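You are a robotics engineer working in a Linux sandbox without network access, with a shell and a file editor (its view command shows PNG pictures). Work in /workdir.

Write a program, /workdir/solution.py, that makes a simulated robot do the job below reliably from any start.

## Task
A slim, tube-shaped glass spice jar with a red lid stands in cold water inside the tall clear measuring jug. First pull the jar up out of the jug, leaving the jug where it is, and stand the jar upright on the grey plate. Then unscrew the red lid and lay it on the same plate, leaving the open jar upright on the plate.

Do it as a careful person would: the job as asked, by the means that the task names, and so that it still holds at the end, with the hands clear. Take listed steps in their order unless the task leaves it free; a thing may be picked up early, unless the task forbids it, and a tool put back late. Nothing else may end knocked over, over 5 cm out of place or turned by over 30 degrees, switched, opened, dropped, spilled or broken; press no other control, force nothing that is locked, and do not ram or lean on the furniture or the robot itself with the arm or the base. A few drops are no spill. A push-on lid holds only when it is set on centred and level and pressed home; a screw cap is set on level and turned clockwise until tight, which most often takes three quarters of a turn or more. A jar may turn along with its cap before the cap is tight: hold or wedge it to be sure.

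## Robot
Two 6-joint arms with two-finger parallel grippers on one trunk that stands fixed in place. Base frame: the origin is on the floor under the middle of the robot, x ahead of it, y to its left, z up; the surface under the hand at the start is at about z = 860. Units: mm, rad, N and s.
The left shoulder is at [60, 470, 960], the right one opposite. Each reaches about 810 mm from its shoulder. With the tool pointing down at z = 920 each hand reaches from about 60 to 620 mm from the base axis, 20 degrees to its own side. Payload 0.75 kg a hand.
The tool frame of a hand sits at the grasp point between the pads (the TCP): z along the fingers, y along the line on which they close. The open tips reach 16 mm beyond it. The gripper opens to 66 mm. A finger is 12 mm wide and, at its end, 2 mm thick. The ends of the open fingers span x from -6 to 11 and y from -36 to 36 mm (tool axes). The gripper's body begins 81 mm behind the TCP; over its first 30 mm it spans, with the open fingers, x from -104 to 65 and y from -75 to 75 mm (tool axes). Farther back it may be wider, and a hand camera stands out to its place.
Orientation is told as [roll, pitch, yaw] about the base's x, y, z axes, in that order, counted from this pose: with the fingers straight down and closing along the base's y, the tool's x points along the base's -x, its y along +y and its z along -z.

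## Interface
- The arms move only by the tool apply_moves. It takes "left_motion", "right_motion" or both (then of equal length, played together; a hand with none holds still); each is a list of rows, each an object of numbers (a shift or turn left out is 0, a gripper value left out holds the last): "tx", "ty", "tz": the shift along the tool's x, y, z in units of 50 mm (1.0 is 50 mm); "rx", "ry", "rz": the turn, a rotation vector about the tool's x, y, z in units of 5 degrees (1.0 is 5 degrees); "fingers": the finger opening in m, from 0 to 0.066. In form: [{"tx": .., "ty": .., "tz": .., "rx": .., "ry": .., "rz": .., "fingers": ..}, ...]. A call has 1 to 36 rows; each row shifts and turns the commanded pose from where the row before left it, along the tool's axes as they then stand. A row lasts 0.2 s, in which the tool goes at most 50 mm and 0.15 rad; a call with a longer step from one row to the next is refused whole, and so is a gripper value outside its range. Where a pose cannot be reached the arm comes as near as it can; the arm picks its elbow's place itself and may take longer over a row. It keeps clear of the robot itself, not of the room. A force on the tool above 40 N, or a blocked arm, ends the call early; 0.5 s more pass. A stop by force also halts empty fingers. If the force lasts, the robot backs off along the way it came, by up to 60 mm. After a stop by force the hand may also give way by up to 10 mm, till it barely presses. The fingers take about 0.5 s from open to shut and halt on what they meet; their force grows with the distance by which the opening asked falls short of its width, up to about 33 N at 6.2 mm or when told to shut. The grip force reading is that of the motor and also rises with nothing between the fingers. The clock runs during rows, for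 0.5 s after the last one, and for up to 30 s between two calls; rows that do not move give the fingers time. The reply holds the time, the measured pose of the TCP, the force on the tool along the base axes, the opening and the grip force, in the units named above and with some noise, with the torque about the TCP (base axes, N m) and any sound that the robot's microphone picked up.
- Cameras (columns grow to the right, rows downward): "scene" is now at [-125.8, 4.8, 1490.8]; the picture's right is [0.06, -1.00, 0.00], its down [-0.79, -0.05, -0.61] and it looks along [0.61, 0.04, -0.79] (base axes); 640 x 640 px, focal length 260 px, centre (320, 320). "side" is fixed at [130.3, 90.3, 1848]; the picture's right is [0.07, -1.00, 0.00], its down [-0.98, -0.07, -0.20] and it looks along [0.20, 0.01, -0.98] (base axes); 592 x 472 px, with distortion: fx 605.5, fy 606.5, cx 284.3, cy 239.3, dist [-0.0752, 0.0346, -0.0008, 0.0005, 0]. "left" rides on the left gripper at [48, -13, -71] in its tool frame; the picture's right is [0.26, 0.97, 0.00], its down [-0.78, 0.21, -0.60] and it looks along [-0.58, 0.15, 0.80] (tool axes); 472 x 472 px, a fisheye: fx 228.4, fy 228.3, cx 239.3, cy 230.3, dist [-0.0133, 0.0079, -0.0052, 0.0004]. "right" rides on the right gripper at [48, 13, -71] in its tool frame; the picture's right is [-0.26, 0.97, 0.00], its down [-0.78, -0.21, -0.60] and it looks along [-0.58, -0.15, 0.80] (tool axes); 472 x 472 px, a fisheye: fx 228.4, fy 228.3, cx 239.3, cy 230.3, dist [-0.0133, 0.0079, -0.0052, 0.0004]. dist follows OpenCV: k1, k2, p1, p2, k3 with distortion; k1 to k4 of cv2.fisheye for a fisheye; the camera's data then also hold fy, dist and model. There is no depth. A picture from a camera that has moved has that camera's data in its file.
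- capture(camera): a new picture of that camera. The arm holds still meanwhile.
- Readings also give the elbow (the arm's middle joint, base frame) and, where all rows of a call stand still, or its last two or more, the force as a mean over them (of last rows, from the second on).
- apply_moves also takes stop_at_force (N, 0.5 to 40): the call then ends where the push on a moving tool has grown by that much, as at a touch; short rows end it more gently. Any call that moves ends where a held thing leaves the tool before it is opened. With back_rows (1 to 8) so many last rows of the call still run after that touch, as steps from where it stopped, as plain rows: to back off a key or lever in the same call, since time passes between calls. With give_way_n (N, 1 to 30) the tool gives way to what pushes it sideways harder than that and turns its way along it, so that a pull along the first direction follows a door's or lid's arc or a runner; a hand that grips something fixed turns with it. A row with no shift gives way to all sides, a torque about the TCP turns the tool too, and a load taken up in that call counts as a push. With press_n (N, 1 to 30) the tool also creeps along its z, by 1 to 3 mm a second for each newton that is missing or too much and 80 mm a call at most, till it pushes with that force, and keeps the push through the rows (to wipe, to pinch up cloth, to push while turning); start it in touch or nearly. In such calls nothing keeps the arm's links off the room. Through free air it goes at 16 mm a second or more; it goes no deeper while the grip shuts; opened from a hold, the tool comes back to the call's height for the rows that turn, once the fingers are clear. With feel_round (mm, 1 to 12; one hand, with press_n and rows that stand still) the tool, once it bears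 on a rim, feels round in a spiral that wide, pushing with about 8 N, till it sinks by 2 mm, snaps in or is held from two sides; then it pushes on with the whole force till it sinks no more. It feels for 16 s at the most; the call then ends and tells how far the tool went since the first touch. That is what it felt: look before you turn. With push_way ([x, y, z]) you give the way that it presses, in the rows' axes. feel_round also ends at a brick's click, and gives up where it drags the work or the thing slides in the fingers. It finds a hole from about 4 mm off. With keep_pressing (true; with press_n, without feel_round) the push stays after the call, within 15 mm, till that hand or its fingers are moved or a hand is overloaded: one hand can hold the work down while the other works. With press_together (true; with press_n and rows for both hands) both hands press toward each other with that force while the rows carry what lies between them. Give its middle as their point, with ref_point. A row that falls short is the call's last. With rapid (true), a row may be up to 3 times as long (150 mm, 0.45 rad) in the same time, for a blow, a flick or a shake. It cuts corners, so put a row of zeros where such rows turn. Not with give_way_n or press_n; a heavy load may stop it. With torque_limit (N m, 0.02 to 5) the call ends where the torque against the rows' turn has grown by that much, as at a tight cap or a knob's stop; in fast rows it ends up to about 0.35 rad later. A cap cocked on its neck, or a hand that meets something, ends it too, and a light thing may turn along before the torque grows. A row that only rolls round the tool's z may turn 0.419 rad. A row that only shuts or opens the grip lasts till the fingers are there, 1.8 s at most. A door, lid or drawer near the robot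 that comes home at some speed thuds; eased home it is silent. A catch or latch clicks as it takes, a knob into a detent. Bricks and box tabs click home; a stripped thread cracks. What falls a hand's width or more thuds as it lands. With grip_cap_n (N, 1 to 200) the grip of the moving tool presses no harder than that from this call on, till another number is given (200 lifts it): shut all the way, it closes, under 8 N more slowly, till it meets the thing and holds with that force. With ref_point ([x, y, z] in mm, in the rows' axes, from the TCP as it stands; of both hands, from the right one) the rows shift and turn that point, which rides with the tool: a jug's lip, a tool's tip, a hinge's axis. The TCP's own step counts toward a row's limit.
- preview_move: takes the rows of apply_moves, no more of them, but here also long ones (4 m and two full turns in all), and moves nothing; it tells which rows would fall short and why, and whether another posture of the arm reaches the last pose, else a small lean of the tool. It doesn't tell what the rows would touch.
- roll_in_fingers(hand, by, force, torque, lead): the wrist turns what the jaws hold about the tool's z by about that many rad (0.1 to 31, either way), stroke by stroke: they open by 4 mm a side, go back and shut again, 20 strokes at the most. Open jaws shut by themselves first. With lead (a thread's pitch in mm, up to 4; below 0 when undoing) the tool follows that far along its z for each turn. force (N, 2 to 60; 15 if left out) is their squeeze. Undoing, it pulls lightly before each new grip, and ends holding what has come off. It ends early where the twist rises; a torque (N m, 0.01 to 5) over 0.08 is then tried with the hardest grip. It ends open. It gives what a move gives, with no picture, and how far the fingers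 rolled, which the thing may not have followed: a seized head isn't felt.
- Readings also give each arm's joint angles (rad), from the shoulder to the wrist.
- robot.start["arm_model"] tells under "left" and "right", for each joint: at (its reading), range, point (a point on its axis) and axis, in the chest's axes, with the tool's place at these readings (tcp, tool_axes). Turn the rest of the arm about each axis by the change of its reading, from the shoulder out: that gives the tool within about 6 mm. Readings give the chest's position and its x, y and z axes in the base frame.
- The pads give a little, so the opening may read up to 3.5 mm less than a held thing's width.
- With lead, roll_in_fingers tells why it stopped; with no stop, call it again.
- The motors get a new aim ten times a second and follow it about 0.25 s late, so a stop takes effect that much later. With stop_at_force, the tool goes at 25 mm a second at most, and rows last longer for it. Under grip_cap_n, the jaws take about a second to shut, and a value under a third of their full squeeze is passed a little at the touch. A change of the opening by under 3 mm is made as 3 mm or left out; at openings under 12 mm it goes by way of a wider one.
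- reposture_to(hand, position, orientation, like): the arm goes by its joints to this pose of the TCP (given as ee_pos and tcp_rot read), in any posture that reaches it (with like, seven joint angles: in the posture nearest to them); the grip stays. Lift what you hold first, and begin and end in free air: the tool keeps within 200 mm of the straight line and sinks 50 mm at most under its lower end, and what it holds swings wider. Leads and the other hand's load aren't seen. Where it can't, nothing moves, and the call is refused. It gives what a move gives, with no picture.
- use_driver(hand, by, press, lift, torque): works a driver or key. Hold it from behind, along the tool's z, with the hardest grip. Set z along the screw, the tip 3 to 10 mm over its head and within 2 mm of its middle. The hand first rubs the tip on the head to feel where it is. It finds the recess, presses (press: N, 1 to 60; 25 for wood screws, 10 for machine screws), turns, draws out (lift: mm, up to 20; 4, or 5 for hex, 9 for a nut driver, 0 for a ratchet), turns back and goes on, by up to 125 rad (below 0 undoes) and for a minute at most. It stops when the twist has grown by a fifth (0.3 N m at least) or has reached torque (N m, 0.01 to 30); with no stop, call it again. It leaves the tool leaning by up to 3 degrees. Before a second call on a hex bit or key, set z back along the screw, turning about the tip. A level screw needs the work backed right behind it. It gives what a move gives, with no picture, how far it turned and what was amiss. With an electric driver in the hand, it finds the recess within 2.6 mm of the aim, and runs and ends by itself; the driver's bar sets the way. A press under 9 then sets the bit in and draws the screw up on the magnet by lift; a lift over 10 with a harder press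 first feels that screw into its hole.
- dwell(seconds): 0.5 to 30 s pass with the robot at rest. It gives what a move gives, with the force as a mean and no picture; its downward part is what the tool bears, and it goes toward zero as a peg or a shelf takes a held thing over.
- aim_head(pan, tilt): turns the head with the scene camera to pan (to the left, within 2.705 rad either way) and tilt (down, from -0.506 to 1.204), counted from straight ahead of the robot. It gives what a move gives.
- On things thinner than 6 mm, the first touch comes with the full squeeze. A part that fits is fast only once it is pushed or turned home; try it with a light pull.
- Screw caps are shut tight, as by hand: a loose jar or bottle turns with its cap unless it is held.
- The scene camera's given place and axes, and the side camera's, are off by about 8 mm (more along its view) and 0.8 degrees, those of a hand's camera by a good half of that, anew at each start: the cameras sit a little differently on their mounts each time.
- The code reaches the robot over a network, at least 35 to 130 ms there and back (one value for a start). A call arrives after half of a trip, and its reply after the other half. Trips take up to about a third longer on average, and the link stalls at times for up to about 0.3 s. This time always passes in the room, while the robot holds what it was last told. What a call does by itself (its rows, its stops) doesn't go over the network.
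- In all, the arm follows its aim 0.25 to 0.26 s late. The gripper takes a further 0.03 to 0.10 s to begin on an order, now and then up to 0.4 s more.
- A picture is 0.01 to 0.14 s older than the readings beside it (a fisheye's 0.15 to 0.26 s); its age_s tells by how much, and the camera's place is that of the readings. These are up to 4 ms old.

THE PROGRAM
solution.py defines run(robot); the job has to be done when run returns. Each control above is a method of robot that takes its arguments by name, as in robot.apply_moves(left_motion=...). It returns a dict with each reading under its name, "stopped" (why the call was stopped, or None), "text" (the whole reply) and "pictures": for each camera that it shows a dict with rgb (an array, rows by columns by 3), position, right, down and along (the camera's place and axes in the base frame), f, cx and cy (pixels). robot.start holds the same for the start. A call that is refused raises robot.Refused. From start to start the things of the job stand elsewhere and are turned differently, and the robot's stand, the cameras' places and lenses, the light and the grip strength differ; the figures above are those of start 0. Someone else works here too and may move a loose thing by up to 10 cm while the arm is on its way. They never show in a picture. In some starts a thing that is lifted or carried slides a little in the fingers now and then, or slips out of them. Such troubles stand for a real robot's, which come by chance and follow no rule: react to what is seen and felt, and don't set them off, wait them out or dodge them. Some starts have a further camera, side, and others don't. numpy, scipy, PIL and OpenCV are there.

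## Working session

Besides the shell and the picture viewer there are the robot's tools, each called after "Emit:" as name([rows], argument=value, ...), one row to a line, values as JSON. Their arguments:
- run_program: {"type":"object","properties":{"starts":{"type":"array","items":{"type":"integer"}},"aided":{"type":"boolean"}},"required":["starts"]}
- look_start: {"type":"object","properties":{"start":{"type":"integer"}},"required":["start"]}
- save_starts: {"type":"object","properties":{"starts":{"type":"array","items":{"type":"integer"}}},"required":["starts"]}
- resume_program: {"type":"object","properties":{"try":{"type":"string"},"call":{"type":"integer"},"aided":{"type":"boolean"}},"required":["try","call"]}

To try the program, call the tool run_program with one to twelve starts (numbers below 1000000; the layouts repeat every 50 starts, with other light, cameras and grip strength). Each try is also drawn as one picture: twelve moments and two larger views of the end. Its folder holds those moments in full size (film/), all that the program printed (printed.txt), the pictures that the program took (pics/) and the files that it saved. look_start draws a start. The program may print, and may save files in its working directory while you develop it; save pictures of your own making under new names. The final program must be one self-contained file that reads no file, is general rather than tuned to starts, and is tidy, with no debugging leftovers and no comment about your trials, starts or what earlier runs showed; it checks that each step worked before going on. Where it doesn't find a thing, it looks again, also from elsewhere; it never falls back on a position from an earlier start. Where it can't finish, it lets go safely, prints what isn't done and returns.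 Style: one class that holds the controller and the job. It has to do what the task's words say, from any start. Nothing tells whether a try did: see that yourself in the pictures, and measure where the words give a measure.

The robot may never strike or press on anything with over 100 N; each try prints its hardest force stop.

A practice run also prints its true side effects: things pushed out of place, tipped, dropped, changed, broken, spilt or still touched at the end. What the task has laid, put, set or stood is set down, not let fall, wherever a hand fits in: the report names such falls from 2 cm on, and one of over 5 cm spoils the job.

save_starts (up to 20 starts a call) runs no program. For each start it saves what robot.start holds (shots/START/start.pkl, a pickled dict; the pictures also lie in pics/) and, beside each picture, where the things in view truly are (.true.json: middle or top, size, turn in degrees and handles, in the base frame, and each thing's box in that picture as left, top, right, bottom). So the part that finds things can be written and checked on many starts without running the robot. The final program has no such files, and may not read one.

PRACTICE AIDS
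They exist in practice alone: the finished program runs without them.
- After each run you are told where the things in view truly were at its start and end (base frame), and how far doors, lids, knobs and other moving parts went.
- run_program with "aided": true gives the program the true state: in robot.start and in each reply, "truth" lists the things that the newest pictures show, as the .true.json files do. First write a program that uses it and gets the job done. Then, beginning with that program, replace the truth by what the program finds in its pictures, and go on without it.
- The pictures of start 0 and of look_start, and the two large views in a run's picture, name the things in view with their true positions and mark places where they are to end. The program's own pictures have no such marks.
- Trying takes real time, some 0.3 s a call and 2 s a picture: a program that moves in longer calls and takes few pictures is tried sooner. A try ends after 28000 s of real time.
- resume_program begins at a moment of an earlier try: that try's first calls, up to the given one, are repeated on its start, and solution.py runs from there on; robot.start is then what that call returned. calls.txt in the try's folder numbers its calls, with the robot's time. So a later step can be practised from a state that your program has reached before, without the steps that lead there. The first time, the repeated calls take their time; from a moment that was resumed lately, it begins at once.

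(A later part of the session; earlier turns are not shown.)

Emit:
run_program(starts=[4005,4087,4138,4189,4200,4251,4302,4353,4404,4456,4507,4586])

```text
start 4005: the program ran to its end; ended at 376 s after 236 calls; force stops 0; side effects: none; picture: runs/076_start4005/film.png
truly, at the start (base frame, mm): saffron jar middle [408.0, 100.0, 914.0], turned -90.0 degrees; side plate middle [427.0, -252.0, 870.0], turned 147.0 degrees; lid middle [408.0, 100.0, 958.0], turned -90.0 degrees; measuring jug middle [423.0, 100.0, 932.0], turned 0.0 degrees; utensil drawer middle [513.0, 60.0, 742.0], slid to 0.0 (shut 0.0, open 340.0)
truly, at the end (base frame, mm): saffron jar middle [447.0, -244.0, 916.0], turned -165.0 degrees; side plate middle [428.0, -252.0, 870.0], turned 148.0 degrees; lid middle [392.0, -276.0, 875.0], turned -157.0 degrees; measuring jug middle [423.0, 100.0, 932.0], turned 0.0 degrees; pestle middle [598.0, 400.0, 879.0], turned -82.0 degrees
truly, parts that move: utensil drawer slides from 0 (shut) to 340 (open) mm: 0 at the start, 0 to 0 on the way, 0 at the end; linen drawer slides from 0 (shut) to 340 (open) mm: 0 at the start, 0 to 0 on the way, 0 at the end
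Trouble in stand_jar: stopped in row 5 (left hand): the held thing left the tool; the commanded pose is now the measured one
Done: the open jar and its lid are on the plate.

start 4087: the program ran to its end; ended at 357 s after 237 calls; force stops 0; side effects: none; picture: runs/076_start4087/film.png
truly, at the start (base frame, mm): saffron jar middle [352.0, 150.0, 914.0], turned -90.0 degrees; side plate middle [408.0, -146.0, 870.0], turned 3.0 degrees; lid middle [352.0, 150.0, 958.0], turned -90.0 degrees; measuring jug middle [367.0, 150.0, 932.0], turned 0.0 degrees; dish of chopped pistachios middle [600.0, 250.0, 875.0], turned -90.0 degrees; utensil drawer middle [463.0, 110.0, 742.0], slid to 0.0 (shut 0.0, open 340.0); pestle middle [542.0, 450.0, 879.0], turned -82.0 degrees; pinch bowl middle [663.0, 39.0, 881.0], turned -90.0 degrees
truly, at the end (base frame, mm): saffron jar middle [430.0, -129.0, 916.0], turned -128.0 degrees; side plate middle [408.0, -146.0, 870.0], turned 3.0 degrees; measuring jug middle [367.0, 150.0, 932.0], turned 0.0 degrees; lid middle [383.0, -180.0, 875.0], turned -143.0 degrees; pestle middle [542.0, 450.0, 879.0], turned -82.0 degrees; dish of chopped pistachios middle [600.0, 250.0, 875.0], turned -90.0 degrees
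truly, parts that move: utensil drawer slides from 0 (shut) to 340 (open) mm: 0 at the start, 0 to 0 on the way, 0 at the end; linen drawer slides from 0 (shut) to 340 (open) mm: 0 at the start, 0 to 0 on the way, 0 at the end
Trouble in stand_jar: stopped in row 6 (left hand): the held thing left the tool; the commanded pose is now the measured one
Done: the open jar and its lid are on the plate.

start 4138: the program ran to its end; ended at 316 s after 209 calls; force stops 0; side effects: none; picture: runs/076_start4138/film.png
truly, at the start (base frame, mm): saffron jar middle [440.0, 116.0, 914.0], turned -90.0 degrees; side plate middle [426.0, -213.0, 870.0], turned -103.0 degrees; lid middle [440.0, 116.0, 958.0], turned -90.0 degrees; measuring jug middle [455.0, 116.0, 932.0], turned 0.0 degrees
truly, at the end (base frame, mm): saffron jar middle [434.0, -201.0, 916.0], turned -179.0 degrees; side plate middle [425.0, -212.0, 870.0], turned -104.0 degrees; lid middle [390.0, -251.0, 875.0], turned -156.0 degrees; measuring jug middle [455.0, 116.0, 932.0], turned 0.0 degrees; pestle middle [630.0, 416.0, 879.0], turned -82.0 degrees
truly, parts that move: utensil drawer slides from 0 (shut) to 340 (open) mm: 0 at the start, 0 to 0 on the way, 0 at the end; linen drawer slides from 0 (shut) to 340 (open) mm: 0 at the start, 0 to 0 on the way, 0 at the end
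Done: the open jar and its lid are on the plate.

start 4189: the program ran to its end; ended at 335 s after 219 calls; force stops 0; side effects: none; picture: runs/076_start4189/film.png
truly, at the start (base frame, mm): saffron jar middle [440.0, 44.0, 914.0], turned -90.0 degrees; side plate middle [402.0, -346.0, 870.0], turned 10.0 degrees; lid middle [440.0, 44.0, 958.0], turned -90.0 degrees; measuring jug middle [455.0, 44.0, 932.0], turned 0.0 degrees; utensil drawer middle [513.0, 60.0, 742.0], slid to 0.0 (shut 0.0, open 340.0)
truly, at the end (base frame, mm): saffron jar middle [425.0, -357.0, 916.0], turned -135.0 degrees; side plate middle [399.0, -351.0, 870.0], turned 13.0 degrees; lid middle [375.0, -374.0, 875.0], turned -165.0 degrees; measuring jug middle [455.0, 44.0, 932.0], turned 0.0 degrees; pestle middle [630.0, 344.0, 879.0], turned -82.0 degrees
truly, parts that move: utensil drawer slides from 0 (shut) to 340 (open) mm: 0 at the start, 0 to 0 on the way, 0 at the end; linen drawer slides from 0 (shut) to 340 (open) mm: 0 at the start, 0 to 0 on the way, 0 at the end
Done: the open jar and its lid are on the plate.

start 4200: the program ran to its end; ended at 343 s after 218 calls; force stops 0; side effects: none; picture: runs/076_start4200/film.png
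truly, at the start (base frame, mm): saffron jar middle [381.0, 200.0, 914.0], turned -90.0 degrees; side plate middle [384.0, -5.0, 870.0], turned 97.0 degrees; lid middle [381.0, 200.0, 958.0], turned -90.0 degrees; measuring jug middle [396.0, 200.0, 932.0], turned 0.0 degrees; pestle middle [571.0, 500.0, 879.0], turned -82.0 degrees; dish of chopped pistachios middle [650.0, 300.0, 875.0], turned -90.0 degrees; utensil drawer middle [513.0, 160.0, 742.0], slid to 0.0 (shut 0.0, open 340.0); ramekin of semolina middle [770.0, 310.0, 883.0], turned -90.0 degrees
truly, at the end (base frame, mm): saffron jar middle [399.0, -23.0, 916.0], turned -126.0 degrees; side plate middle [385.0, -4.0, 870.0], turned 97.0 degrees; measuring jug middle [396.0, 200.0, 932.0], turned 0.0 degrees; lid middle [359.0, 29.0, 875.0], turned -139.0 degrees; pestle middle [571.0, 500.0, 879.0], turned -82.0 degrees
truly, parts that move: utensil drawer slides from 0 (shut) to 340 (open) mm: 0 at the start, 0 to 0 on the way, 0 at the end
Done: the open jar and its lid are on the plate.

start 4251: the program ran to its end; ended at 337 s after 211 calls; force stops 0; side effects: none; picture: runs/076_start4251/film.png
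truly, at the start (base frame, mm): saffron jar middle [440.0, 190.0, 914.0], turned -90.0 degrees; side plate middle [394.0, -65.0, 870.0], turned 68.0 degrees; lid middle [440.0, 190.0, 958.0], turned -90.0 degrees; measuring jug middle [455.0, 190.0, 932.0], turned 0.0 degrees; dish of chopped pistachios middle [650.0, 250.0, 875.0], turned -90.0 degrees; pestle middle [630.0, 490.0, 879.0], turned -82.0 degrees; utensil drawer middle [513.0, 110.0, 742.0], slid to 0.0 (shut 0.0, open 340.0); ramekin of semolina middle [770.0, 260.0, 883.0], turned -90.0 degrees; pinch bowl middle [713.0, 39.0, 881.0], turned -90.0 degrees
truly, at the end (base frame, mm): saffron jar middle [402.0, -54.0, 916.0], turned -165.0 degrees; side plate middle [393.0, -65.0, 870.0], turned 65.0 degrees; measuring jug middle [455.0, 190.0, 932.0], turned 0.0 degrees; lid middle [358.0, -102.0, 875.0], turned -144.0 degrees
truly, parts that move: utensil drawer slides from 0 (shut) to 340 (open) mm: 0 at the start, 0 to 0 on the way, 0 at the end
Done: the open jar and its lid are on the plate.

start 4302: the program ran to its end; ended at 339 s after 214 calls; force stops 0; side effects: none; picture: runs/076_start4302/film.png
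truly, at the start (base frame, mm): saffron jar middle [490.0, 214.0, 914.0], turned -90.0 degrees; side plate middle [459.0, 11.0, 870.0], turned 11.0 degrees; lid middle [490.0, 214.0, 958.0], turned -90.0 degrees; measuring jug middle [505.0, 214.0, 932.0], turned 0.0 degrees; pestle middle [680.0, 514.0, 879.0], turned -82.0 degrees; linen drawer middle [563.0, -570.0, 742.0], slid to 0.0 (shut 0.0, open 340.0); spatula middle [730.0, -435.0, 864.0], turned -8.0 degrees; dish of chopped pistachios middle [700.0, 250.0, 875.0], turned -90.0 degrees; teaspoon middle [740.0, -495.0, 867.0], turned -5.0 degrees; nankhatai round middle [700.0, -755.0, 873.0], turned 10.0 degrees
truly, at the end (base frame, mm): saffron jar middle [480.0, -6.0, 916.0], turned -113.0 degrees; side plate middle [459.0, 12.0, 870.0], turned 12.0 degrees; measuring jug middle [505.0, 214.0, 932.0], turned 0.0 degrees; lid middle [444.0, 42.0, 875.0], turned -143.0 degrees
truly, parts that move: linen drawer slides from 0 (shut) to 340 (open) mm: 0 at the start, 0 to 0 on the way, 0 at the end; utensil drawer slides from 0 (shut) to 340 (open) mm: 0 at the start, 0 to 0 on the way, 0 at the end
Done: the open jar and its lid are on the plate.

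start 4353: the program ran to its end; ended at 314 s after 207 calls; force stops 0; side effects: none; picture: runs/076_start4353/film.png
truly, at the start (base frame, mm): saffron jar middle [440.0, 66.0, 914.0], turned -90.0 degrees; side plate middle [437.0, -189.0, 870.0], turned 113.0 degrees; lid middle [440.0, 66.0, 958.0], turned -90.0 degrees; measuring jug middle [455.0, 66.0, 932.0], turned 0.0 degrees; utensil drawer middle [513.0, 60.0, 742.0], slid to 0.0 (shut 0.0, open 340.0)
truly, at the end (base frame, mm): saffron jar middle [453.0, -171.0, 916.0], turned -146.0 degrees; side plate middle [437.0, -189.0, 870.0], turned 113.0 degrees; lid middle [399.0, -218.0, 875.0], turned -145.0 degrees; measuring jug middle [454.0, 66.0, 932.0], turned 0.0 degrees; pestle middle [630.0, 366.0, 879.0], turned -82.0 degrees
truly, parts that move: utensil drawer slides from 0 (shut) to 340 (open) mm: 0 at the start, 0 to 0 on the way, 0 at the end; linen drawer slides from 0 (shut) to 340 (open) mm: 0 at the start, 0 to 0 on the way, 0 at the end
Done: the open jar and its lid are on the plate.

start 4404: the program ran to its end; ended at 333 s after 217 calls; force stops 0; side effects: none; picture: runs/076_start4404/film.png
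truly, at the start (base frame, mm): saffron jar middle [440.0, 104.0, 914.0], turned -90.0 degrees; side plate middle [408.0, -278.0, 870.0], turned -178.0 degrees; lid middle [440.0, 104.0, 958.0], turned -90.0 degrees; measuring jug middle [455.0, 104.0, 932.0], turned 0.0 degrees; utensil drawer middle [513.0, 110.0, 742.0], slid to 0.0 (shut 0.0, open 340.0); dish of chopped pistachios middle [650.0, 250.0, 875.0], turned -90.0 degrees; pestle middle [630.0, 404.0, 879.0], turned -82.0 degrees
truly, at the end (base frame, mm): saffron jar middle [436.0, -278.0, 916.0], turned -137.0 degrees; side plate middle [409.0, -280.0, 870.0], turned -176.0 degrees; lid middle [376.0, -295.0, 875.0], turned -154.0 degrees; measuring jug middle [455.0, 104.0, 932.0], turned 0.0 degrees; pestle middle [630.0, 404.0, 879.0], turned -82.0 degrees
truly, parts that move: utensil drawer slides from 0 (shut) to 340 (open) mm: 0 at the start, 0 to 0 on the way, 0 at the end; linen drawer slides from 0 (shut) to 340 (open) mm: 0 at the start, 0 to 0 on the way, 0 at the end
Done: the open jar and its lid are on the plate.

start 4456: the program ran to its end; ended at 388 s after 237 calls; force stops 0; side effects: none; picture: runs/076_start4456/film.png
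truly, at the start (base frame, mm): saffron jar middle [490.0, 117.0, 914.0], turned -90.0 degrees; side plate middle [449.0, -134.0, 870.0], turned 14.0 degrees; lid middle [490.0, 117.0, 958.0], turned -90.0 degrees; measuring jug middle [505.0, 117.0, 932.0], turned 0.0 degrees; dish of chopped pistachios middle [700.0, 250.0, 875.0], turned -90.0 degrees; utensil drawer middle [563.0, 110.0, 742.0], slid to 0.0 (shut 0.0, open 340.0); pestle middle [680.0, 417.0, 879.0], turned -82.0 degrees
truly, at the end (base frame, mm): saffron jar middle [465.0, -119.0, 916.0], turned -145.0 degrees; side plate middle [449.0, -134.0, 870.0], turned 14.0 degrees; lid middle [409.0, -156.0, 875.0], turned -136.0 degrees; measuring jug middle [505.0, 118.0, 932.0], turned 1.0 degrees
truly, parts that move: utensil drawer slides from 0 (shut) to 340 (open) mm: 0 at the start, 0 to 0 on the way, 0 at the end
Trouble in stand_jar: stopped in row 15 (left hand): the held thing left the tool; the commanded pose is now the measured one
Done: the open jar and its lid are on the plate.

start 4507: the program ran to its end; ended at 308 s after 205 calls; force stops 0; side effects: none; picture: runs/076_start4507/film.png
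truly, at the start (base frame, mm): saffron jar middle [440.0, 187.0, 914.0], turned -90.0 degrees; side plate middle [422.0, -123.0, 870.0], turned 96.0 degrees; lid middle [440.0, 187.0, 958.0], turned -90.0 degrees; measuring jug middle [455.0, 187.0, 932.0], turned 0.0 degrees; utensil drawer middle [513.0, 110.0, 742.0], slid to 0.0 (shut 0.0, open 340.0)
truly, at the end (base frame, mm): saffron jar middle [438.0, -114.0, 916.0], turned -165.0 degrees; side plate middle [422.0, -123.0, 870.0], turned 96.0 degrees; measuring jug middle [455.0, 187.0, 932.0], turned 0.0 degrees; lid middle [386.0, -152.0, 875.0], turned -140.0 degrees
truly, parts that move: utensil drawer slides from 0 (shut) to 340 (open) mm: 0 at the start, 0 to 0 on the way, 0 at the end
Done: the open jar and its lid are on the plate.

start 4586: the program ran to its end; ended at 333 s after 210 calls; force stops 0; side effects: none; picture: runs/076_start4586/film.png
truly, at the start (base frame, mm): saffron jar middle [440.0, 78.0, 914.0], turned -90.0 degrees; side plate middle [438.0, -150.0, 870.0], turned 110.0 degrees; lid middle [440.0, 78.0, 958.0], turned -90.0 degrees; measuring jug middle [455.0, 78.0, 932.0], turned 0.0 degrees; utensil drawer middle [513.0, 60.0, 742.0], slid to 0.0 (shut 0.0, open 340.0)
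truly, at the end (base frame, mm): saffron jar middle [458.0, -142.0, 916.0], turned -149.0 degrees; side plate middle [438.0, -150.0, 870.0], turned 110.0 degrees; lid middle [409.0, -179.0, 875.0], turned -147.0 degrees; measuring jug middle [455.0, 78.0, 932.0], turned 0.0 degrees; pestle middle [630.0, 378.0, 879.0], turned -82.0 degrees
truly, parts that move: utensil drawer slides from 0 (shut) to 340 (open) mm: 0 at the start, 0 to 0 on the way, 0 at the end
Done: the open jar and its lid are on the plate.
```

```bash
cd /workdir && cp solution.py out/solution_36.py && python3 - <<'E'
import re, ast
s = open('solution.py').read()
t = re.sub(r'\n\n\n(    def |    # )', r'\n\n\1', s)
assert ast.dump(ast.parse(s)) == ast.dump(ast.parse(t))
open('solution.py', 'w').write(t)
print(len(s.splitlines()), '->', len(t.splitlines()), 'longest line', max(map(len, t.splitlines())))
E
diff out/solution_36.py solution.py; grep -nE 'truth|open\(|pickle|imwrite|\.save|import os|sleep' solution.py; grep -n 'print(' solution.py; python3 -m py_compile solution.py && cp solution.py out/solution_final.py && echo ready
```

```text
1242 -> 1241 longest line 120
590d589
< 
1217:                print(f"Trouble in {step.__name__}: {trouble}")
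1233:                print("Not done: " + "; ".join(list(steps)[done:]) + ".")
1235:                    print("A hand may still hold something: it found no safe place to let go.")
1237:        print("Done: the open jar and its lid are on the plate.")
ready
```

Emit:
run_program(starts=[40,41,42,43,44,45,46,47,48,49])

```text
start 40: the program ran to its end; ended at 337 s after 214 calls; force stops 0; side effects: none; picture: runs/077_start40/film.png
truly, at the start (base frame, mm): saffron jar middle [490.0, 201.0, 914.0], turned -90.0 degrees; side plate middle [473.0, -148.0, 870.0], turned -3.0 degrees; lid middle [490.0, 201.0, 958.0], turned -90.0 degrees; measuring jug middle [505.0, 201.0, 932.0], turned 0.0 degrees
truly, at the end (base frame, mm): saffron jar middle [491.0, -132.0, 916.0], turned -175.0 degrees; side plate middle [474.0, -148.0, 870.0], turned -2.0 degrees; measuring jug middle [505.0, 201.0, 932.0], turned 0.0 degrees; lid middle [435.0, -161.0, 875.0], turned -160.0 degrees
truly, parts that move: utensil drawer slides from 0 (shut) to 340 (open) mm: 0 at the start, 0 to 0 on the way, 0 at the end; linen drawer slides from 0 (shut) to 340 (open) mm: 0 at the start, 0 to 0 on the way, 0 at the end
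Done: the open jar and its lid are on the plate.

start 41: the program ran to its end; ended at 364 s after 246 calls; force stops 0; side effects: none; picture: runs/077_start41/film.png
truly, at the start (base frame, mm): saffron jar middle [403.0, 100.0, 914.0], turned -90.0 degrees; side plate middle [386.0, -209.0, 870.0], turned 74.0 degrees; lid middle [403.0, 100.0, 958.0], turned -90.0 degrees; measuring jug middle [418.0, 100.0, 932.0], turned 0.0 degrees; dish of chopped pistachios middle [650.0, 200.0, 875.0], turned -90.0 degrees; utensil drawer middle [513.0, 60.0, 742.0], slid to 0.0 (shut 0.0, open 340.0); pestle middle [593.0, 400.0, 879.0], turned -82.0 degrees
truly, at the end (base frame, mm): saffron jar middle [389.0, -195.0, 916.0], turned -147.0 degrees; side plate middle [385.0, -209.0, 870.0], turned 71.0 degrees; lid middle [347.0, -243.0, 875.0], turned -130.0 degrees; measuring jug middle [418.0, 100.0, 932.0], turned 0.0 degrees; pestle middle [593.0, 400.0, 879.0], turned -82.0 degrees
truly, parts that move: utensil drawer slides from 0 (shut) to 340 (open) mm: 0 at the start, 0 to 0 on the way, 0 at the end; linen drawer slides from 0 (shut) to 340 (open) mm: 0 at the start, 0 to 0 on the way, 0 at the end
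Trouble in stand_jar: stopped in row 6 (left hand): the held thing left the tool; the commanded pose is now the measured one
Done: the open jar and its lid are on the plate.

start 42: the program ran to its end; ended at 346 s after 220 calls; force stops 0; side effects: none; picture: runs/077_start42/film.png
truly, at the start (base frame, mm): saffron jar middle [440.0, 147.0, 914.0], turned -90.0 degrees; side plate middle [412.0, -167.0, 870.0], turned -128.0 degrees; lid middle [440.0, 147.0, 958.0], turned -90.0 degrees; measuring jug middle [455.0, 147.0, 932.0], turned 0.0 degrees; dish of chopped pistachios middle [650.0, 200.0, 875.0], turned -90.0 degrees; utensil drawer middle [513.0, 60.0, 742.0], slid to 0.0 (shut 0.0, open 340.0)
truly, at the end (base frame, mm): saffron jar middle [427.0, -159.0, 916.0], turned -157.0 degrees; side plate middle [411.0, -167.0, 870.0], turned -128.0 degrees; lid middle [384.0, -198.0, 875.0], turned -152.0 degrees; measuring jug middle [455.0, 147.0, 932.0], turned 0.0 degrees; pestle middle [630.0, 447.0, 879.0], turned -82.0 degrees
truly, parts that move: utensil drawer slides from 0 (shut) to 340 (open) mm: 0 at the start, 0 to 0 on the way, 0 at the end
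Done: the open jar and its lid are on the plate.

start 43: the program ran to its end; ended at 339 s after 214 calls; force stops 0; side effects: none; picture: runs/077_start43/film.png
truly, at the start (base frame, mm): saffron jar middle [490.0, 142.0, 914.0], turned -90.0 degrees; side plate middle [429.0, -246.0, 870.0], turned 165.0 degrees; lid middle [490.0, 142.0, 958.0], turned -90.0 degrees; measuring jug middle [505.0, 142.0, 932.0], turned 0.0 degrees; utensil drawer middle [563.0, 160.0, 742.0], slid to 0.0 (shut 0.0, open 340.0)
truly, at the end (base frame, mm): saffron jar middle [449.0, -243.0, 916.0], turned -168.0 degrees; side plate middle [430.0, -249.0, 870.0], turned 167.0 degrees; lid middle [395.0, -267.0, 875.0], turned -157.0 degrees; measuring jug middle [505.0, 142.0, 932.0], turned 0.0 degrees
truly, parts that move: utensil drawer slides from 0 (shut) to 340 (open) mm: 0 at the start, 0 to 0 on the way, 0 at the end; linen drawer slides from 0 (shut) to 340 (open) mm: 0 at the start, 0 to 0 on the way, 0 at the end
Done: the open jar and its lid are on the plate.

start 44: the program ran to its end; ended at 324 s after 211 calls; force stops 0; side effects: none; picture: runs/077_start44/film.png
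truly, at the start (base frame, mm): saffron jar middle [390.0, 138.0, 914.0], turned -90.0 degrees; side plate middle [329.0, -166.0, 870.0], turned -4.0 degrees; lid middle [390.0, 138.0, 958.0], turned -90.0 degrees; measuring jug middle [405.0, 138.0, 932.0], turned 0.0 degrees; dish of chopped pistachios middle [600.0, 200.0, 875.0], turned -90.0 degrees; utensil drawer middle [463.0, 60.0, 742.0], slid to 0.0 (shut 0.0, open 340.0); pestle middle [580.0, 438.0, 879.0], turned -82.0 degrees; pinch bowl middle [663.0, -11.0, 881.0], turned -90.0 degrees
truly, at the end (base frame, mm): saffron jar middle [344.0, -155.0, 916.0], turned -163.0 degrees; side plate middle [331.0, -168.0, 870.0], turned -3.0 degrees; lid middle [293.0, -192.0, 875.0], turned -140.0 degrees; measuring jug middle [405.0, 138.0, 932.0], turned 0.0 degrees; pestle middle [580.0, 438.0, 879.0], turned -82.0 degrees; dish of chopped pistachios middle [600.0, 200.0, 875.0], turned -90.0 degrees
truly, parts that move: utensil drawer slides from 0 (shut) to 340 (open) mm: 0 at the start, 0 to 0 on the way, 0 at the end
Done: the open jar and its lid are on the plate.

start 45: the program ran to its end; ended at 280 s after 179 calls; force stops 0; side effects: saffron jar tipped; picture: runs/077_start45/film.png
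truly, at the start (base frame, mm): saffron jar middle [440.0, 125.0, 914.0], turned -90.0 degrees; side plate middle [427.0, -177.0, 870.0], turned -64.0 degrees; lid middle [440.0, 125.0, 958.0], turned -90.0 degrees; measuring jug middle [455.0, 125.0, 932.0], turned 0.0 degrees; utensil drawer middle [513.0, 110.0, 742.0], slid to 0.0 (shut 0.0, open 340.0); dish of chopped pistachios middle [650.0, 250.0, 875.0], turned -90.0 degrees
truly, at the end (base frame, mm): saffron jar middle [442.0, 117.0, 911.0], turned -60.0 degrees; side plate middle [427.0, -177.0, 870.0], turned -64.0 degrees; measuring jug middle [457.0, 117.0, 932.0], turned 1.0 degrees; lid middle [465.0, 95.0, 941.0], turned -60.0 degrees; pestle middle [630.0, 425.0, 879.0], turned -82.0 degrees
truly, parts that move: utensil drawer slides from 0 (shut) to 340 (open) mm: 0 at the start, 0 to 0 on the way, 0 at the end
Trouble in stand_jar: stopped in row 13 (left hand): the held thing left the tool; the commanded pose is now the measured one
Trouble in stand_jar: the lid is not where it was
Trouble in stand_jar: the lid is not where it was
Trouble in stand_jar: the left arm is held up
Trouble in stand_jar: the left arm is held up
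Trouble in stand_jar: the jar is not found
Not done: pull the jar out and stand it on the plate; loosen the lid; unscrew the lid; lay the lid on the plate; leave the open jar upright on the plate.

start 46: the program ran to its end; ended at 358 s after 227 calls; force stops 0; side effects: none; picture: runs/077_start46/film.png
truly, at the start (base frame, mm): saffron jar middle [398.0, 200.0, 914.0], turned -90.0 degrees; side plate middle [390.0, -151.0, 870.0], turned -114.0 degrees; lid middle [398.0, 200.0, 958.0], turned -90.0 degrees; measuring jug middle [413.0, 200.0, 932.0], turned 0.0 degrees; pestle middle [588.0, 500.0, 879.0], turned -82.0 degrees; utensil drawer middle [513.0, 160.0, 742.0], slid to 0.0 (shut 0.0, open 340.0); dish of chopped pistachios middle [650.0, 300.0, 875.0], turned -90.0 degrees
truly, at the end (base frame, mm): saffron jar middle [397.0, -143.0, 916.0], turned -162.0 degrees; side plate middle [389.0, -152.0, 870.0], turned -115.0 degrees; measuring jug middle [413.0, 200.0, 932.0], turned 0.0 degrees; lid middle [361.0, -196.0, 877.0], turned -144.0 degrees; pestle middle [588.0, 500.0, 879.0], turned -82.0 degrees
truly, parts that move: utensil drawer slides from 0 (shut) to 340 (open) mm: 0 at the start, 0 to 0 on the way, 0 at the end; linen drawer slides from 0 (shut) to 340 (open) mm: 0 at the start, 0 to 0 on the way, 0 at the end
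Trouble in loosen_lid: stopped in row 10 (right hand): the held thing left the tool; the commanded pose is now the measured one
Done: the open jar and its lid are on the plate.

start 47: the program ran to its end; ended at 342 s after 215 calls; force stops 0; side effects: none; picture: runs/077_start47/film.png
truly, at the start (base frame, mm): saffron jar middle [387.0, 200.0, 914.0], turned -90.0 degrees; side plate middle [424.0, -57.0, 870.0], turned -71.0 degrees; lid middle [387.0, 200.0, 958.0], turned -90.0 degrees; measuring jug middle [402.0, 200.0, 932.0], turned 0.0 degrees; utensil drawer middle [513.0, 160.0, 742.0], slid to 0.0 (shut 0.0, open 340.0)
truly, at the end (base frame, mm): saffron jar middle [442.0, -49.0, 916.0], turned -141.0 degrees; side plate middle [426.0, -59.0, 870.0], turned -70.0 degrees; measuring jug middle [402.0, 200.0, 932.0], turned 0.0 degrees; lid middle [404.0, -89.0, 875.0], turned -144.0 degrees; pestle middle [577.0, 500.0, 879.0], turned -82.0 degrees
truly, parts that move: utensil drawer slides from 0 (shut) to 340 (open) mm: 0 at the start, 0 to 0 on the way, 0 at the end
Done: the open jar and its lid are on the plate.

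start 48: the program ran to its end; ended at 332 s after 218 calls; force stops 0; side effects: none; picture: runs/077_start48/film.png
truly, at the start (base frame, mm): saffron jar middle [393.0, 200.0, 914.0], turned -90.0 degrees; side plate middle [425.0, -141.0, 870.0], turned 147.0 degrees; lid middle [393.0, 200.0, 958.0], turned -90.0 degrees; measuring jug middle [408.0, 200.0, 932.0], turned 0.0 degrees; utensil drawer middle [513.0, 160.0, 742.0], slid to 0.0 (shut 0.0, open 340.0)
truly, at the end (base frame, mm): saffron jar middle [448.0, -116.0, 916.0], turned -109.0 degrees; side plate middle [424.0, -139.0, 870.0], turned 146.0 degrees; measuring jug middle [408.0, 200.0, 932.0], turned 0.0 degrees; lid middle [399.0, -165.0, 875.0], turned -132.0 degrees; pestle middle [583.0, 500.0, 879.0], turned -82.0 degrees
truly, parts that move: utensil drawer slides from 0 (shut) to 340 (open) mm: 0 at the start, 0 to 0 on the way, 0 at the end; linen drawer slides from 0 (shut) to 340 (open) mm: 0 at the start, 0 to 0 on the way, 0 at the end
Done: the open jar and its lid are on the plate.

start 49: the program ran to its end; ended at 322 s after 209 calls; force stops 0; side effects: none; picture: runs/077_start49/film.png
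truly, at the start (base frame, mm): saffron jar middle [392.0, 150.0, 914.0], turned -90.0 degrees; side plate middle [417.0, -243.0, 870.0], turned -81.0 degrees; lid middle [392.0, 150.0, 958.0], turned -90.0 degrees; measuring jug middle [407.0, 150.0, 932.0], turned 0.0 degrees; dish of chopped pistachios middle [650.0, 250.0, 875.0], turned -90.0 degrees; utensil drawer middle [513.0, 110.0, 742.0], slid to 0.0 (shut 0.0, open 340.0)
truly, at the end (base frame, mm): saffron jar middle [439.0, -237.0, 916.0], turned -136.0 degrees; side plate middle [416.0, -242.0, 870.0], turned -82.0 degrees; lid middle [383.0, -270.0, 875.0], turned -153.0 degrees; measuring jug middle [407.0, 150.0, 932.0], turned 0.0 degrees; pestle middle [582.0, 450.0, 879.0], turned -82.0 degrees
truly, parts that move: utensil drawer slides from 0 (shut) to 340 (open) mm: 0 at the start, 0 to 0 on the way, 0 at the end; linen drawer slides from 0 (shut) to 340 (open) mm: 0 at the start, 0 to 0 on the way, 0 at the end
Done: the open jar and its lid are on the plate.
```

View /workdir/runs/077_start45/film.png

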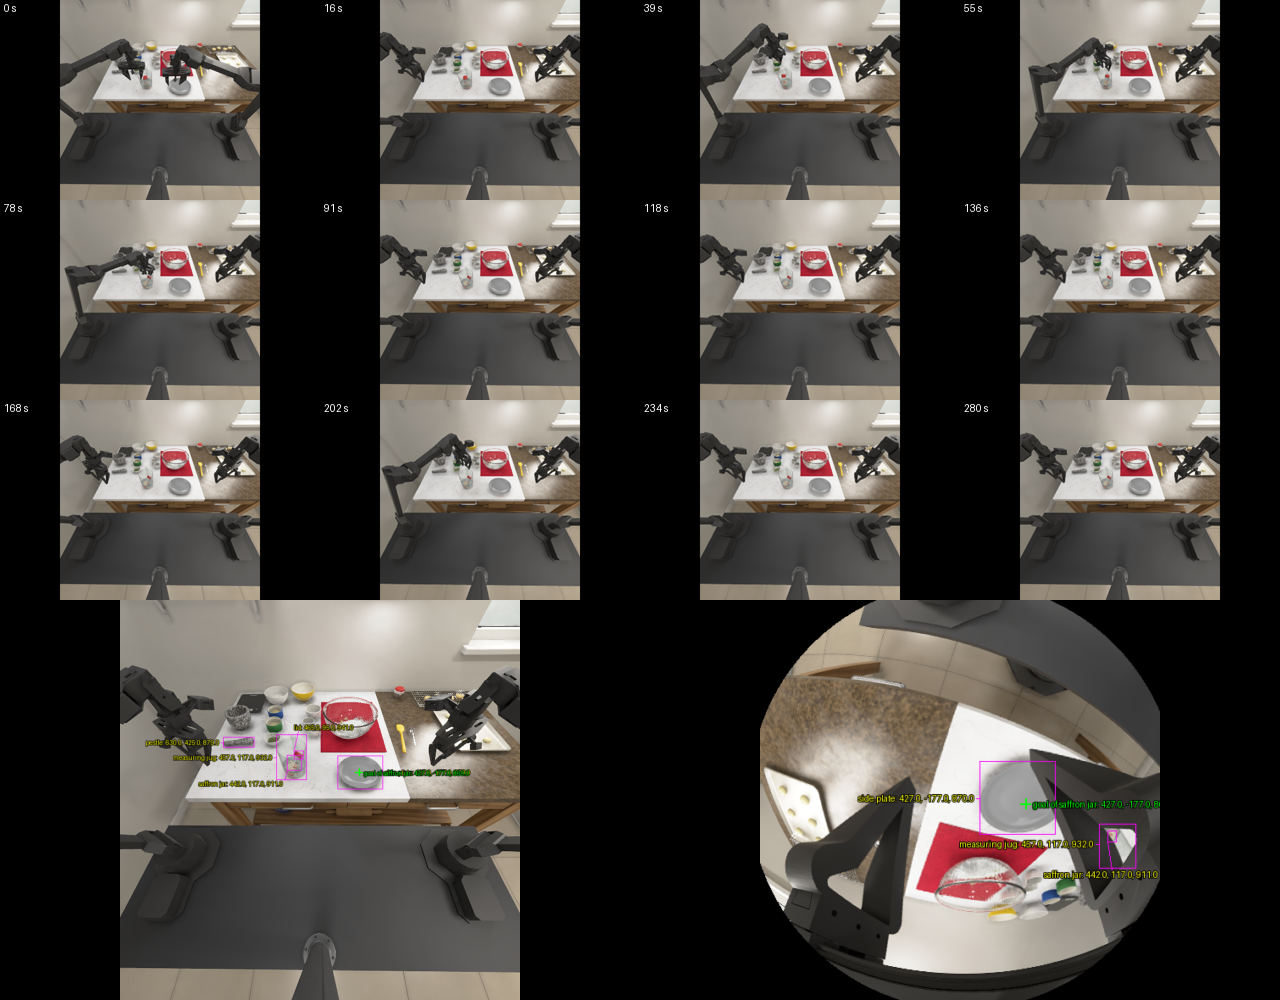

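View /workdir/runs/077_start46/film.png

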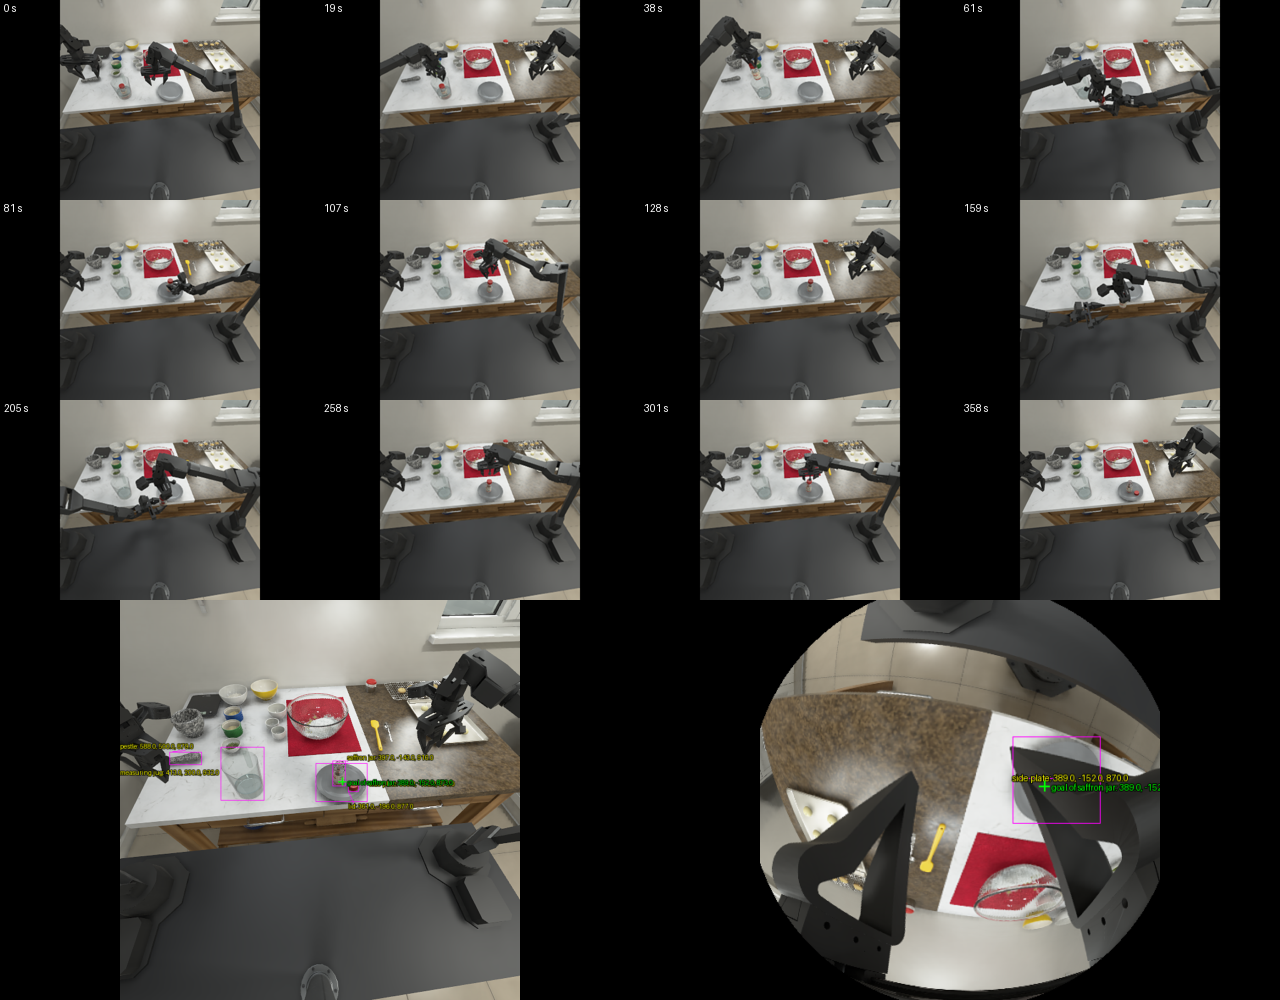

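```bash
cd /workdir; cut -c1-150 runs/077_start45/calls.txt | head -120; ls runs/077_start45/pics | grep png | tr '\n' ' '
```

```text
1 2.0 s dwell
2 5.6 s apply_moves
3 7.3 s apply_moves
4 8.3 s apply_moves
5 12.1 s apply_moves
6 14.2 s apply_moves
7 15.2 s apply_moves
8 15.3 s capture
9 15.7 s capture
10 19.2 s apply_moves
11 19.3 s capture
12 21.8 s apply_moves
13 21.9 s capture
14 24.5 s apply_moves
15 25.9 s apply_moves
16 25.9 s capture
17 28.6 s apply_moves
18 29.7 s apply_moves
19 29.8 s capture
20 32.4 s apply_moves
21 33.4 s apply_moves
22 33.4 s capture
23 34.3 s apply_moves
24 35.4 s apply_moves
25 35.5 s capture
26 39.3 s apply_moves
27 40.9 s dwell
28 42.5 s apply_moves
29 44.6 s apply_moves
30 46.2 s apply_moves
31 47.0 s apply_moves
32 48.0 s apply_moves
33 48.0 s capture
34 48.3 s capture
35 52.0 s apply_moves
36 52.1 s capture
37 55.2 s apply_moves
38 55.2 s capture
39 56.8 s apply_moves
40 59.2 s apply_moves
41 60.4 s apply_moves
42 60.4 s capture
43 62.9 s apply_moves
44 63.0 s capture
45 65.6 s apply_moves
46 65.6 s capture
47 68.7 s apply_moves
48 71.7 s apply_moves
49 71.8 s capture
50 74.8 s apply_moves
51 77.5 s apply_moves
52 80.3 s apply_moves
53 80.3 s capture
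54 82.3 s dwell
55 84.7 s apply_moves
56 87.2 s apply_moves
57 88.8 s apply_moves
58 89.6 s apply_moves
59 90.5 s apply_moves
60 90.6 s capture
61 90.9 s capture
62 91.4 s capture
63 93.0 s apply_moves
64 95.7 s apply_moves
65 95.8 s capture
66 97.4 s apply_moves
67 101.4 s apply_moves
68 101.5 s capture
69 104.9 s apply_moves
70 105.0 s capture
71 106.9 s apply_moves
72 109.4 s apply_moves
73 110.6 s apply_moves
74 110.7 s capture
75 113.0 s dwell
76 115.5 s apply_moves
77 118.1 s apply_moves
78 119.7 s apply_moves
79 120.4 s apply_moves
80 121.4 s apply_moves
81 121.5 s capture
82 121.8 s capture
83 122.3 s capture
84 124.0 s apply_moves
85 126.8 s apply_moves
86 126.9 s capture
87 128.4 s apply_moves
88 132.4 s apply_moves
89 132.5 s capture
90 135.0 s apply_moves
91 135.7 s apply_moves
92 138.5 s apply_moves
93 138.6 s capture
94 140.1 s apply_moves
95 143.7 s apply_moves
96 143.8 s capture
97 147.0 s apply_moves
98 147.1 s capture
99 148.7 s apply_moves
100 151.2 s apply_moves
101 152.4 s apply_moves
102 152.4 s capture
103 155.3 s apply_moves
104 157.4 s apply_moves
105 159.0 s dwell
106 161.6 s apply_moves
107 164.1 s apply_moves
108 166.1 s apply_moves
109 166.9 s apply_moves
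110 167.8 s apply_moves
111 167.9 s capture
112 168.3 s capture
113 168.7 s capture
114 170.3 s apply_moves
115 173.1 s apply_moves
116 175.2 s apply_moves
117 175.3 s capture
118 176.9 s apply_moves
119 181.0 s apply_moves
120 183.1 s apply_moves
000_left.png 000_right.png 000_scene.png 000_side.png 010_scene.png 011_scene.png 013_left.png 016_left.png 019_left.png 023_left.png 026_left.png 030_left.png 040_scene.png 041_scene.png 043_left.png 046_left.png 051_left.png 053_left.png 056_left.png 060_left.png 065_left.png 074_scene.png 075_scene.png 076_side.png 079_left.png 083_left.png 086_left.png 091_left.png 099_scene.png 100_scene.png 101_side.png 104_left.png 108_left.png 113_right.png 117_left.png 119_left.png 124_left.png 134_scene.png 135_scene.png 136_side.png 140_left.png 145_left.png 149_right.png 153_left.png 162_scene.png 163_scene.png 164_side.png 167_left.png 171_right.png 175_left.png 179_left.png 183_left.png 187_right.png 192_left.png 195_left.png 200_right.png 203_left.png 
```

```bash
cd /workdir && python3 - <<'E'
from PIL import Image, ImageDraw
names = ['043_left','046_left','051_left','053_left','056_left','060_left','065_left','083_left','086_left','091_left','119_left','124_left']
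im = Image.new('RGB', (4*380, 3*380))
for i, n in enumerate(names):
    p = Image.open(f'runs/077_start45/pics/{n}.png').convert('RGB').resize((380,380), Image.LANCZOS)
    ImageDraw.Draw(p).text((4,4), n, fill='yellow')
    im.paste(p, (i%4*380, i//4*380))
im.save('out/m.png')
E
cat src/devbase.py src/full.py mk.sh; ls src/exp*.py; grep -l -i "lean" src/exp*.py; cat runs/077_start45/pics/043_left.json | head -c 900
```

```text
np.set_printoptions(suppress=True,precision=1,linewidth=220)
import pickle,traceback
LOG=open('log.txt','w')
def log(*a): print(*a,file=LOG,flush=True)
def deg(v): return np.degrees(v[:2])
class Dev(JarJob):
    known=('stopped','text','time','pictures','truth','stops so far')
    def __init__(self,robot,resume=None):
        self.rec=[]; self.T={}; self.tag=''; self.n=0; self.marks={}; self.npic=0
        if resume:
            self.__dict__.update(pickle.loads(pickle.load(open('/workdir/runs/'+resume[0]+'/marks.pkl','rb'))[resume[1]])); self.robot=robot
        else: super().__init__(robot)
        self.take(robot.start)
    def mark(self,name):
        self.state={k:x for k,x in self.state.items() if k not in('pictures','text','truth')}
        self.marks[name]=pickle.dumps({k:v for k,v in vars(self).items() if k not in('robot','marks','rec')}); pickle.dump(self.marks,open('marks.pkl','wb')); log('== MARK',name,'call',self.n,'t',self.state['time']); self.tag=name
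    def take(self,r):
        for t in r.get('truth') or []:
            old=self.T.get(t['name'])
            if old and t['name'] in('measuring jug','side plate') and np.linalg.norm(np.subtract(old['centre'],t['centre']))>1.5: log('   MOVED',t['name'],old['centre'],t['centre'],t['yaw'])
            self.T[t['name']]=t
    def call(self,control,**a):
        r=super().call(control,**a); self.take(r); self.n+=1
        if r.get('stopped'): log('   STOP',self.n,r['stopped'])
        for k,x in r.items():
            if k not in self.known and not k.startswith(('left_','right_','chest','head','stopped')) and 'joints allow' not in k and x is not None: log('   KEY',k,x)
        if control=='roll_in_fingers':
            for h in HANDS: self.show('roll',h)
        return r
    def play(self,hand,rows,**k):
        super().play(hand,rows,**k)
        if getattr(self,'goal',None) is not None: self.errs.append(self.pose(hand)[0]-self.goal)
    def settle(self,hand,position,*a,**k):
        self.goal=position; self.errs=[]
        try: super().settle(hand,position,*a,**k)
        finally: self.goal=None
        log('   settle',hand[0],position,*self.errs,'lead',self.arm[hand].lead)
    def look(self,camera):
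        r=self.robot.capture(camera=camera); self.take(r); v=self.make_view(camera,r['pictures'][camera]); self.n+=1
        self.rec.append(dict(camera=camera,state={k:x for k,x in self.state.items() if k not in('pictures','text','truth')},tag=self.tag,T=dict(self.T),arm=pickle.dumps({h:vars(a) for h,a in self.arm.items()})))
        pickle.dump(self.rec,open('log.pkl','wb')); log(f'  look #{len(self.rec)-1}',camera,self.tr())
        return v
    def tr(self):
        return ('rel %.0f '%((self.T['lid']['yaw']-self.T['saffron jar']['yaw'])%360) if 'lid' in self.T and 'saffron jar' in self.T else '')+' | '.join(f"{n[-3:]} {np.array(self.T[n]['centre'],int)} t{self.T[n]['tilt']} y{self.T[n]['yaw']:.0f}" for n in('lid','saffron jar') if n in self.T)
    def show(self,tag,h):
        p,R=self.pose(h)
        log('  ',tag,h,self.state['time'],p,'z',R[:,2]*57.3,'F',self.state[h+'_contact_force'],'T',self.state[h+'_ft_torque'],'op',self.opening(h),self.state[h+'_gripper_force'],self.tr())
    def fit_red(self,view,top,axis,*a,**k):
        r=super().fit_red(view,top,axis,*a,**k); log('     red',view.camera,top,deg(axis),'->',r[0],deg(r[1]),f'{r[2]:.2f}'); return r
    def fit_plate(self,view,c):
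        r=super().fit_plate(view,c); self.pf.append(r); return r
    def set_down(self,hand,spot,*a):
        self.sd=[]; z=self.carrying(hand,spot)[0][2]
        try: super().set_down(hand,spot,*a)
        finally:
            log('   down',hand,' '.join(f'{c-z:.0f}/{p-z:.1f}/{f:.0f}' for c,p,f in self.sd[-8:-1] )); self.sd=None
    def move(self,hand,path,*a):
        super().move(hand,path,*a)
        if getattr(self,'sd',None) is not None: self.sd.append((path[-1][0][2],self.pose(hand)[0][2],self.state[hand+'_contact_force'][2]))
    def see_plate(self,view,*a,**k):
        self.pf=[]; r=super().see_plate(view,*a,**k); 
        log('     plate',view.camera,r,[round(float(f[1]),2) for f in self.pf],'true',self.T.get('side plate',{}).get('centre')); return r
    def see_water(self,view,top):
        r=super().see_water(view,top); log('     water',None if r is None else r-top); return r
    def ease_to(self,hand,position,*a,**k):
        self.goal=position; self.errs=[]
        try: super().ease_to(hand,position,*a,**k)
        finally: self.goal=None
        log('   ease',hand[0],position,*self.errs,'lead',self.arm[hand].lead)
    def turn_lid(self,*a):
        r=super().turn_lid(*a); self.show('stroke',self.worker); return r
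    catches=0
    def return_jar(self):
        r=super().return_jar(); self.mark('returned'); return r
    def under_lid(self,hand,*a):
        r=super().under_lid(hand,*a); self.show('under',hand)
        if a: log('     UNDER std %.3f ncc %.2f'%(r.std(),np.corrcoef(self.ul,r)[0,1:].max()))
        else: self.ul=r; log('     UNDER std %.3f'%r.std())
        return r
    def rise(self,hand):
        self.show('rise',hand); super().rise(hand)
    def grip(self,hand,*a,**k):
        try: super().grip(hand,*a,**k)
        finally: self.show('grip',hand)
    def let_go(self,hand,*a):
        self.show('before',hand); super().let_go(hand,*a); self.show('let go',hand)
    def calibrate(self,v):
        super().calibrate(v); log('cal',v.camera,self.arm[v.camera].calibrated,self.arm[v.camera].camera_place)
    def attempt(self,step,tries):
        def f():
            if step.__name__!='clear_hands': self.mark(step.__name__+('_again' if step.__name__ in self.marks else ''))
            try: step()
            except Exception as e:
                log('UNFINISHED',step.__name__,repr(e),' < '.join(fr.name for fr in traceback.extract_tb(e.__traceback__)[::-1])); raise
        f.__name__=step.__name__
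        return super().attempt(step if step.__name__=='clear_hands' else f,tries)
def stages(robot,names,resume=None):
    j=Dev(robot,resume); go=not resume
    for n in names:
        go=go or n==resume[1]
        try:
            if go: j.mark(n); getattr(j,n)()
        except Exception as e: log('UNFINISHED',repr(e),traceback.format_exc()[-600:]); print('UNFINISHED',n,repr(e)); return j
    j.mark('end'); return j
def resumed(robot,runno,mark):
    import glob
    p=[t for t in robot.start['truth'] if t['name']=='side plate'][0]['centre']; best=None
    for d in glob.glob(f'/workdir/runs/{runno}_start*'):
        m=pickle.load(open(d+'/marks.pkl','rb'))
        if mark in m:
            s=pickle.loads(m[mark]); e=abs(s['state']['time']-robot.start['time'])+norm(np.subtract(s['T']['side plate']['centre'],p))
            if best is None or e<best[0]: best=e,d.split('/')[-1]
    j=Dev(robot,(best[1],mark)); j.dirname=best[1]; j.state.update(robot.start); log('resumed',best); return j
def run(robot):
    j=Dev(robot); j.run(); j.mark('end')
cat src/core.py src/job.py > src/whole.py; cat src/whole.py src/devbase.py src/$1.py > solution.py; python3 -m py_compile solution.py
src/exp1.py
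src/exp10.py
src/exp11.py
src/exp12.py
src/exp13.py
src/exp14.py
src/exp15.py
src/exp16.py
src/exp17.py
src/exp18.py
src/exp19.py
src/exp2.py
src/exp20.py
src/exp21.py
src/exp3.py
src/exp4.py
src/exp5.py
src/exp6.py
src/exp7.py
src/exp8.py
src/exp9.py
src/exp1.py
src/exp11.py
src/exp12.py
src/exp15.py
src/exp2.py
src/exp3.py
src/exp4.py
src/exp6.py
src/exp9.py
{"position": [367.0, 184.1, 1166.8], "right": [0.446, 0.8948, -0.0218], "down": [0.6815, -0.3238, 0.6563], "along": [0.5801, -0.3076, -0.7542], "f": 228.4, "cx": 239.3, "cy": 230.3, "fy": 228.3, "dist": [-0.0133, 0.0079, -0.0052, 0.0004], "model": "fisheye", "age_s": 0.237}
```

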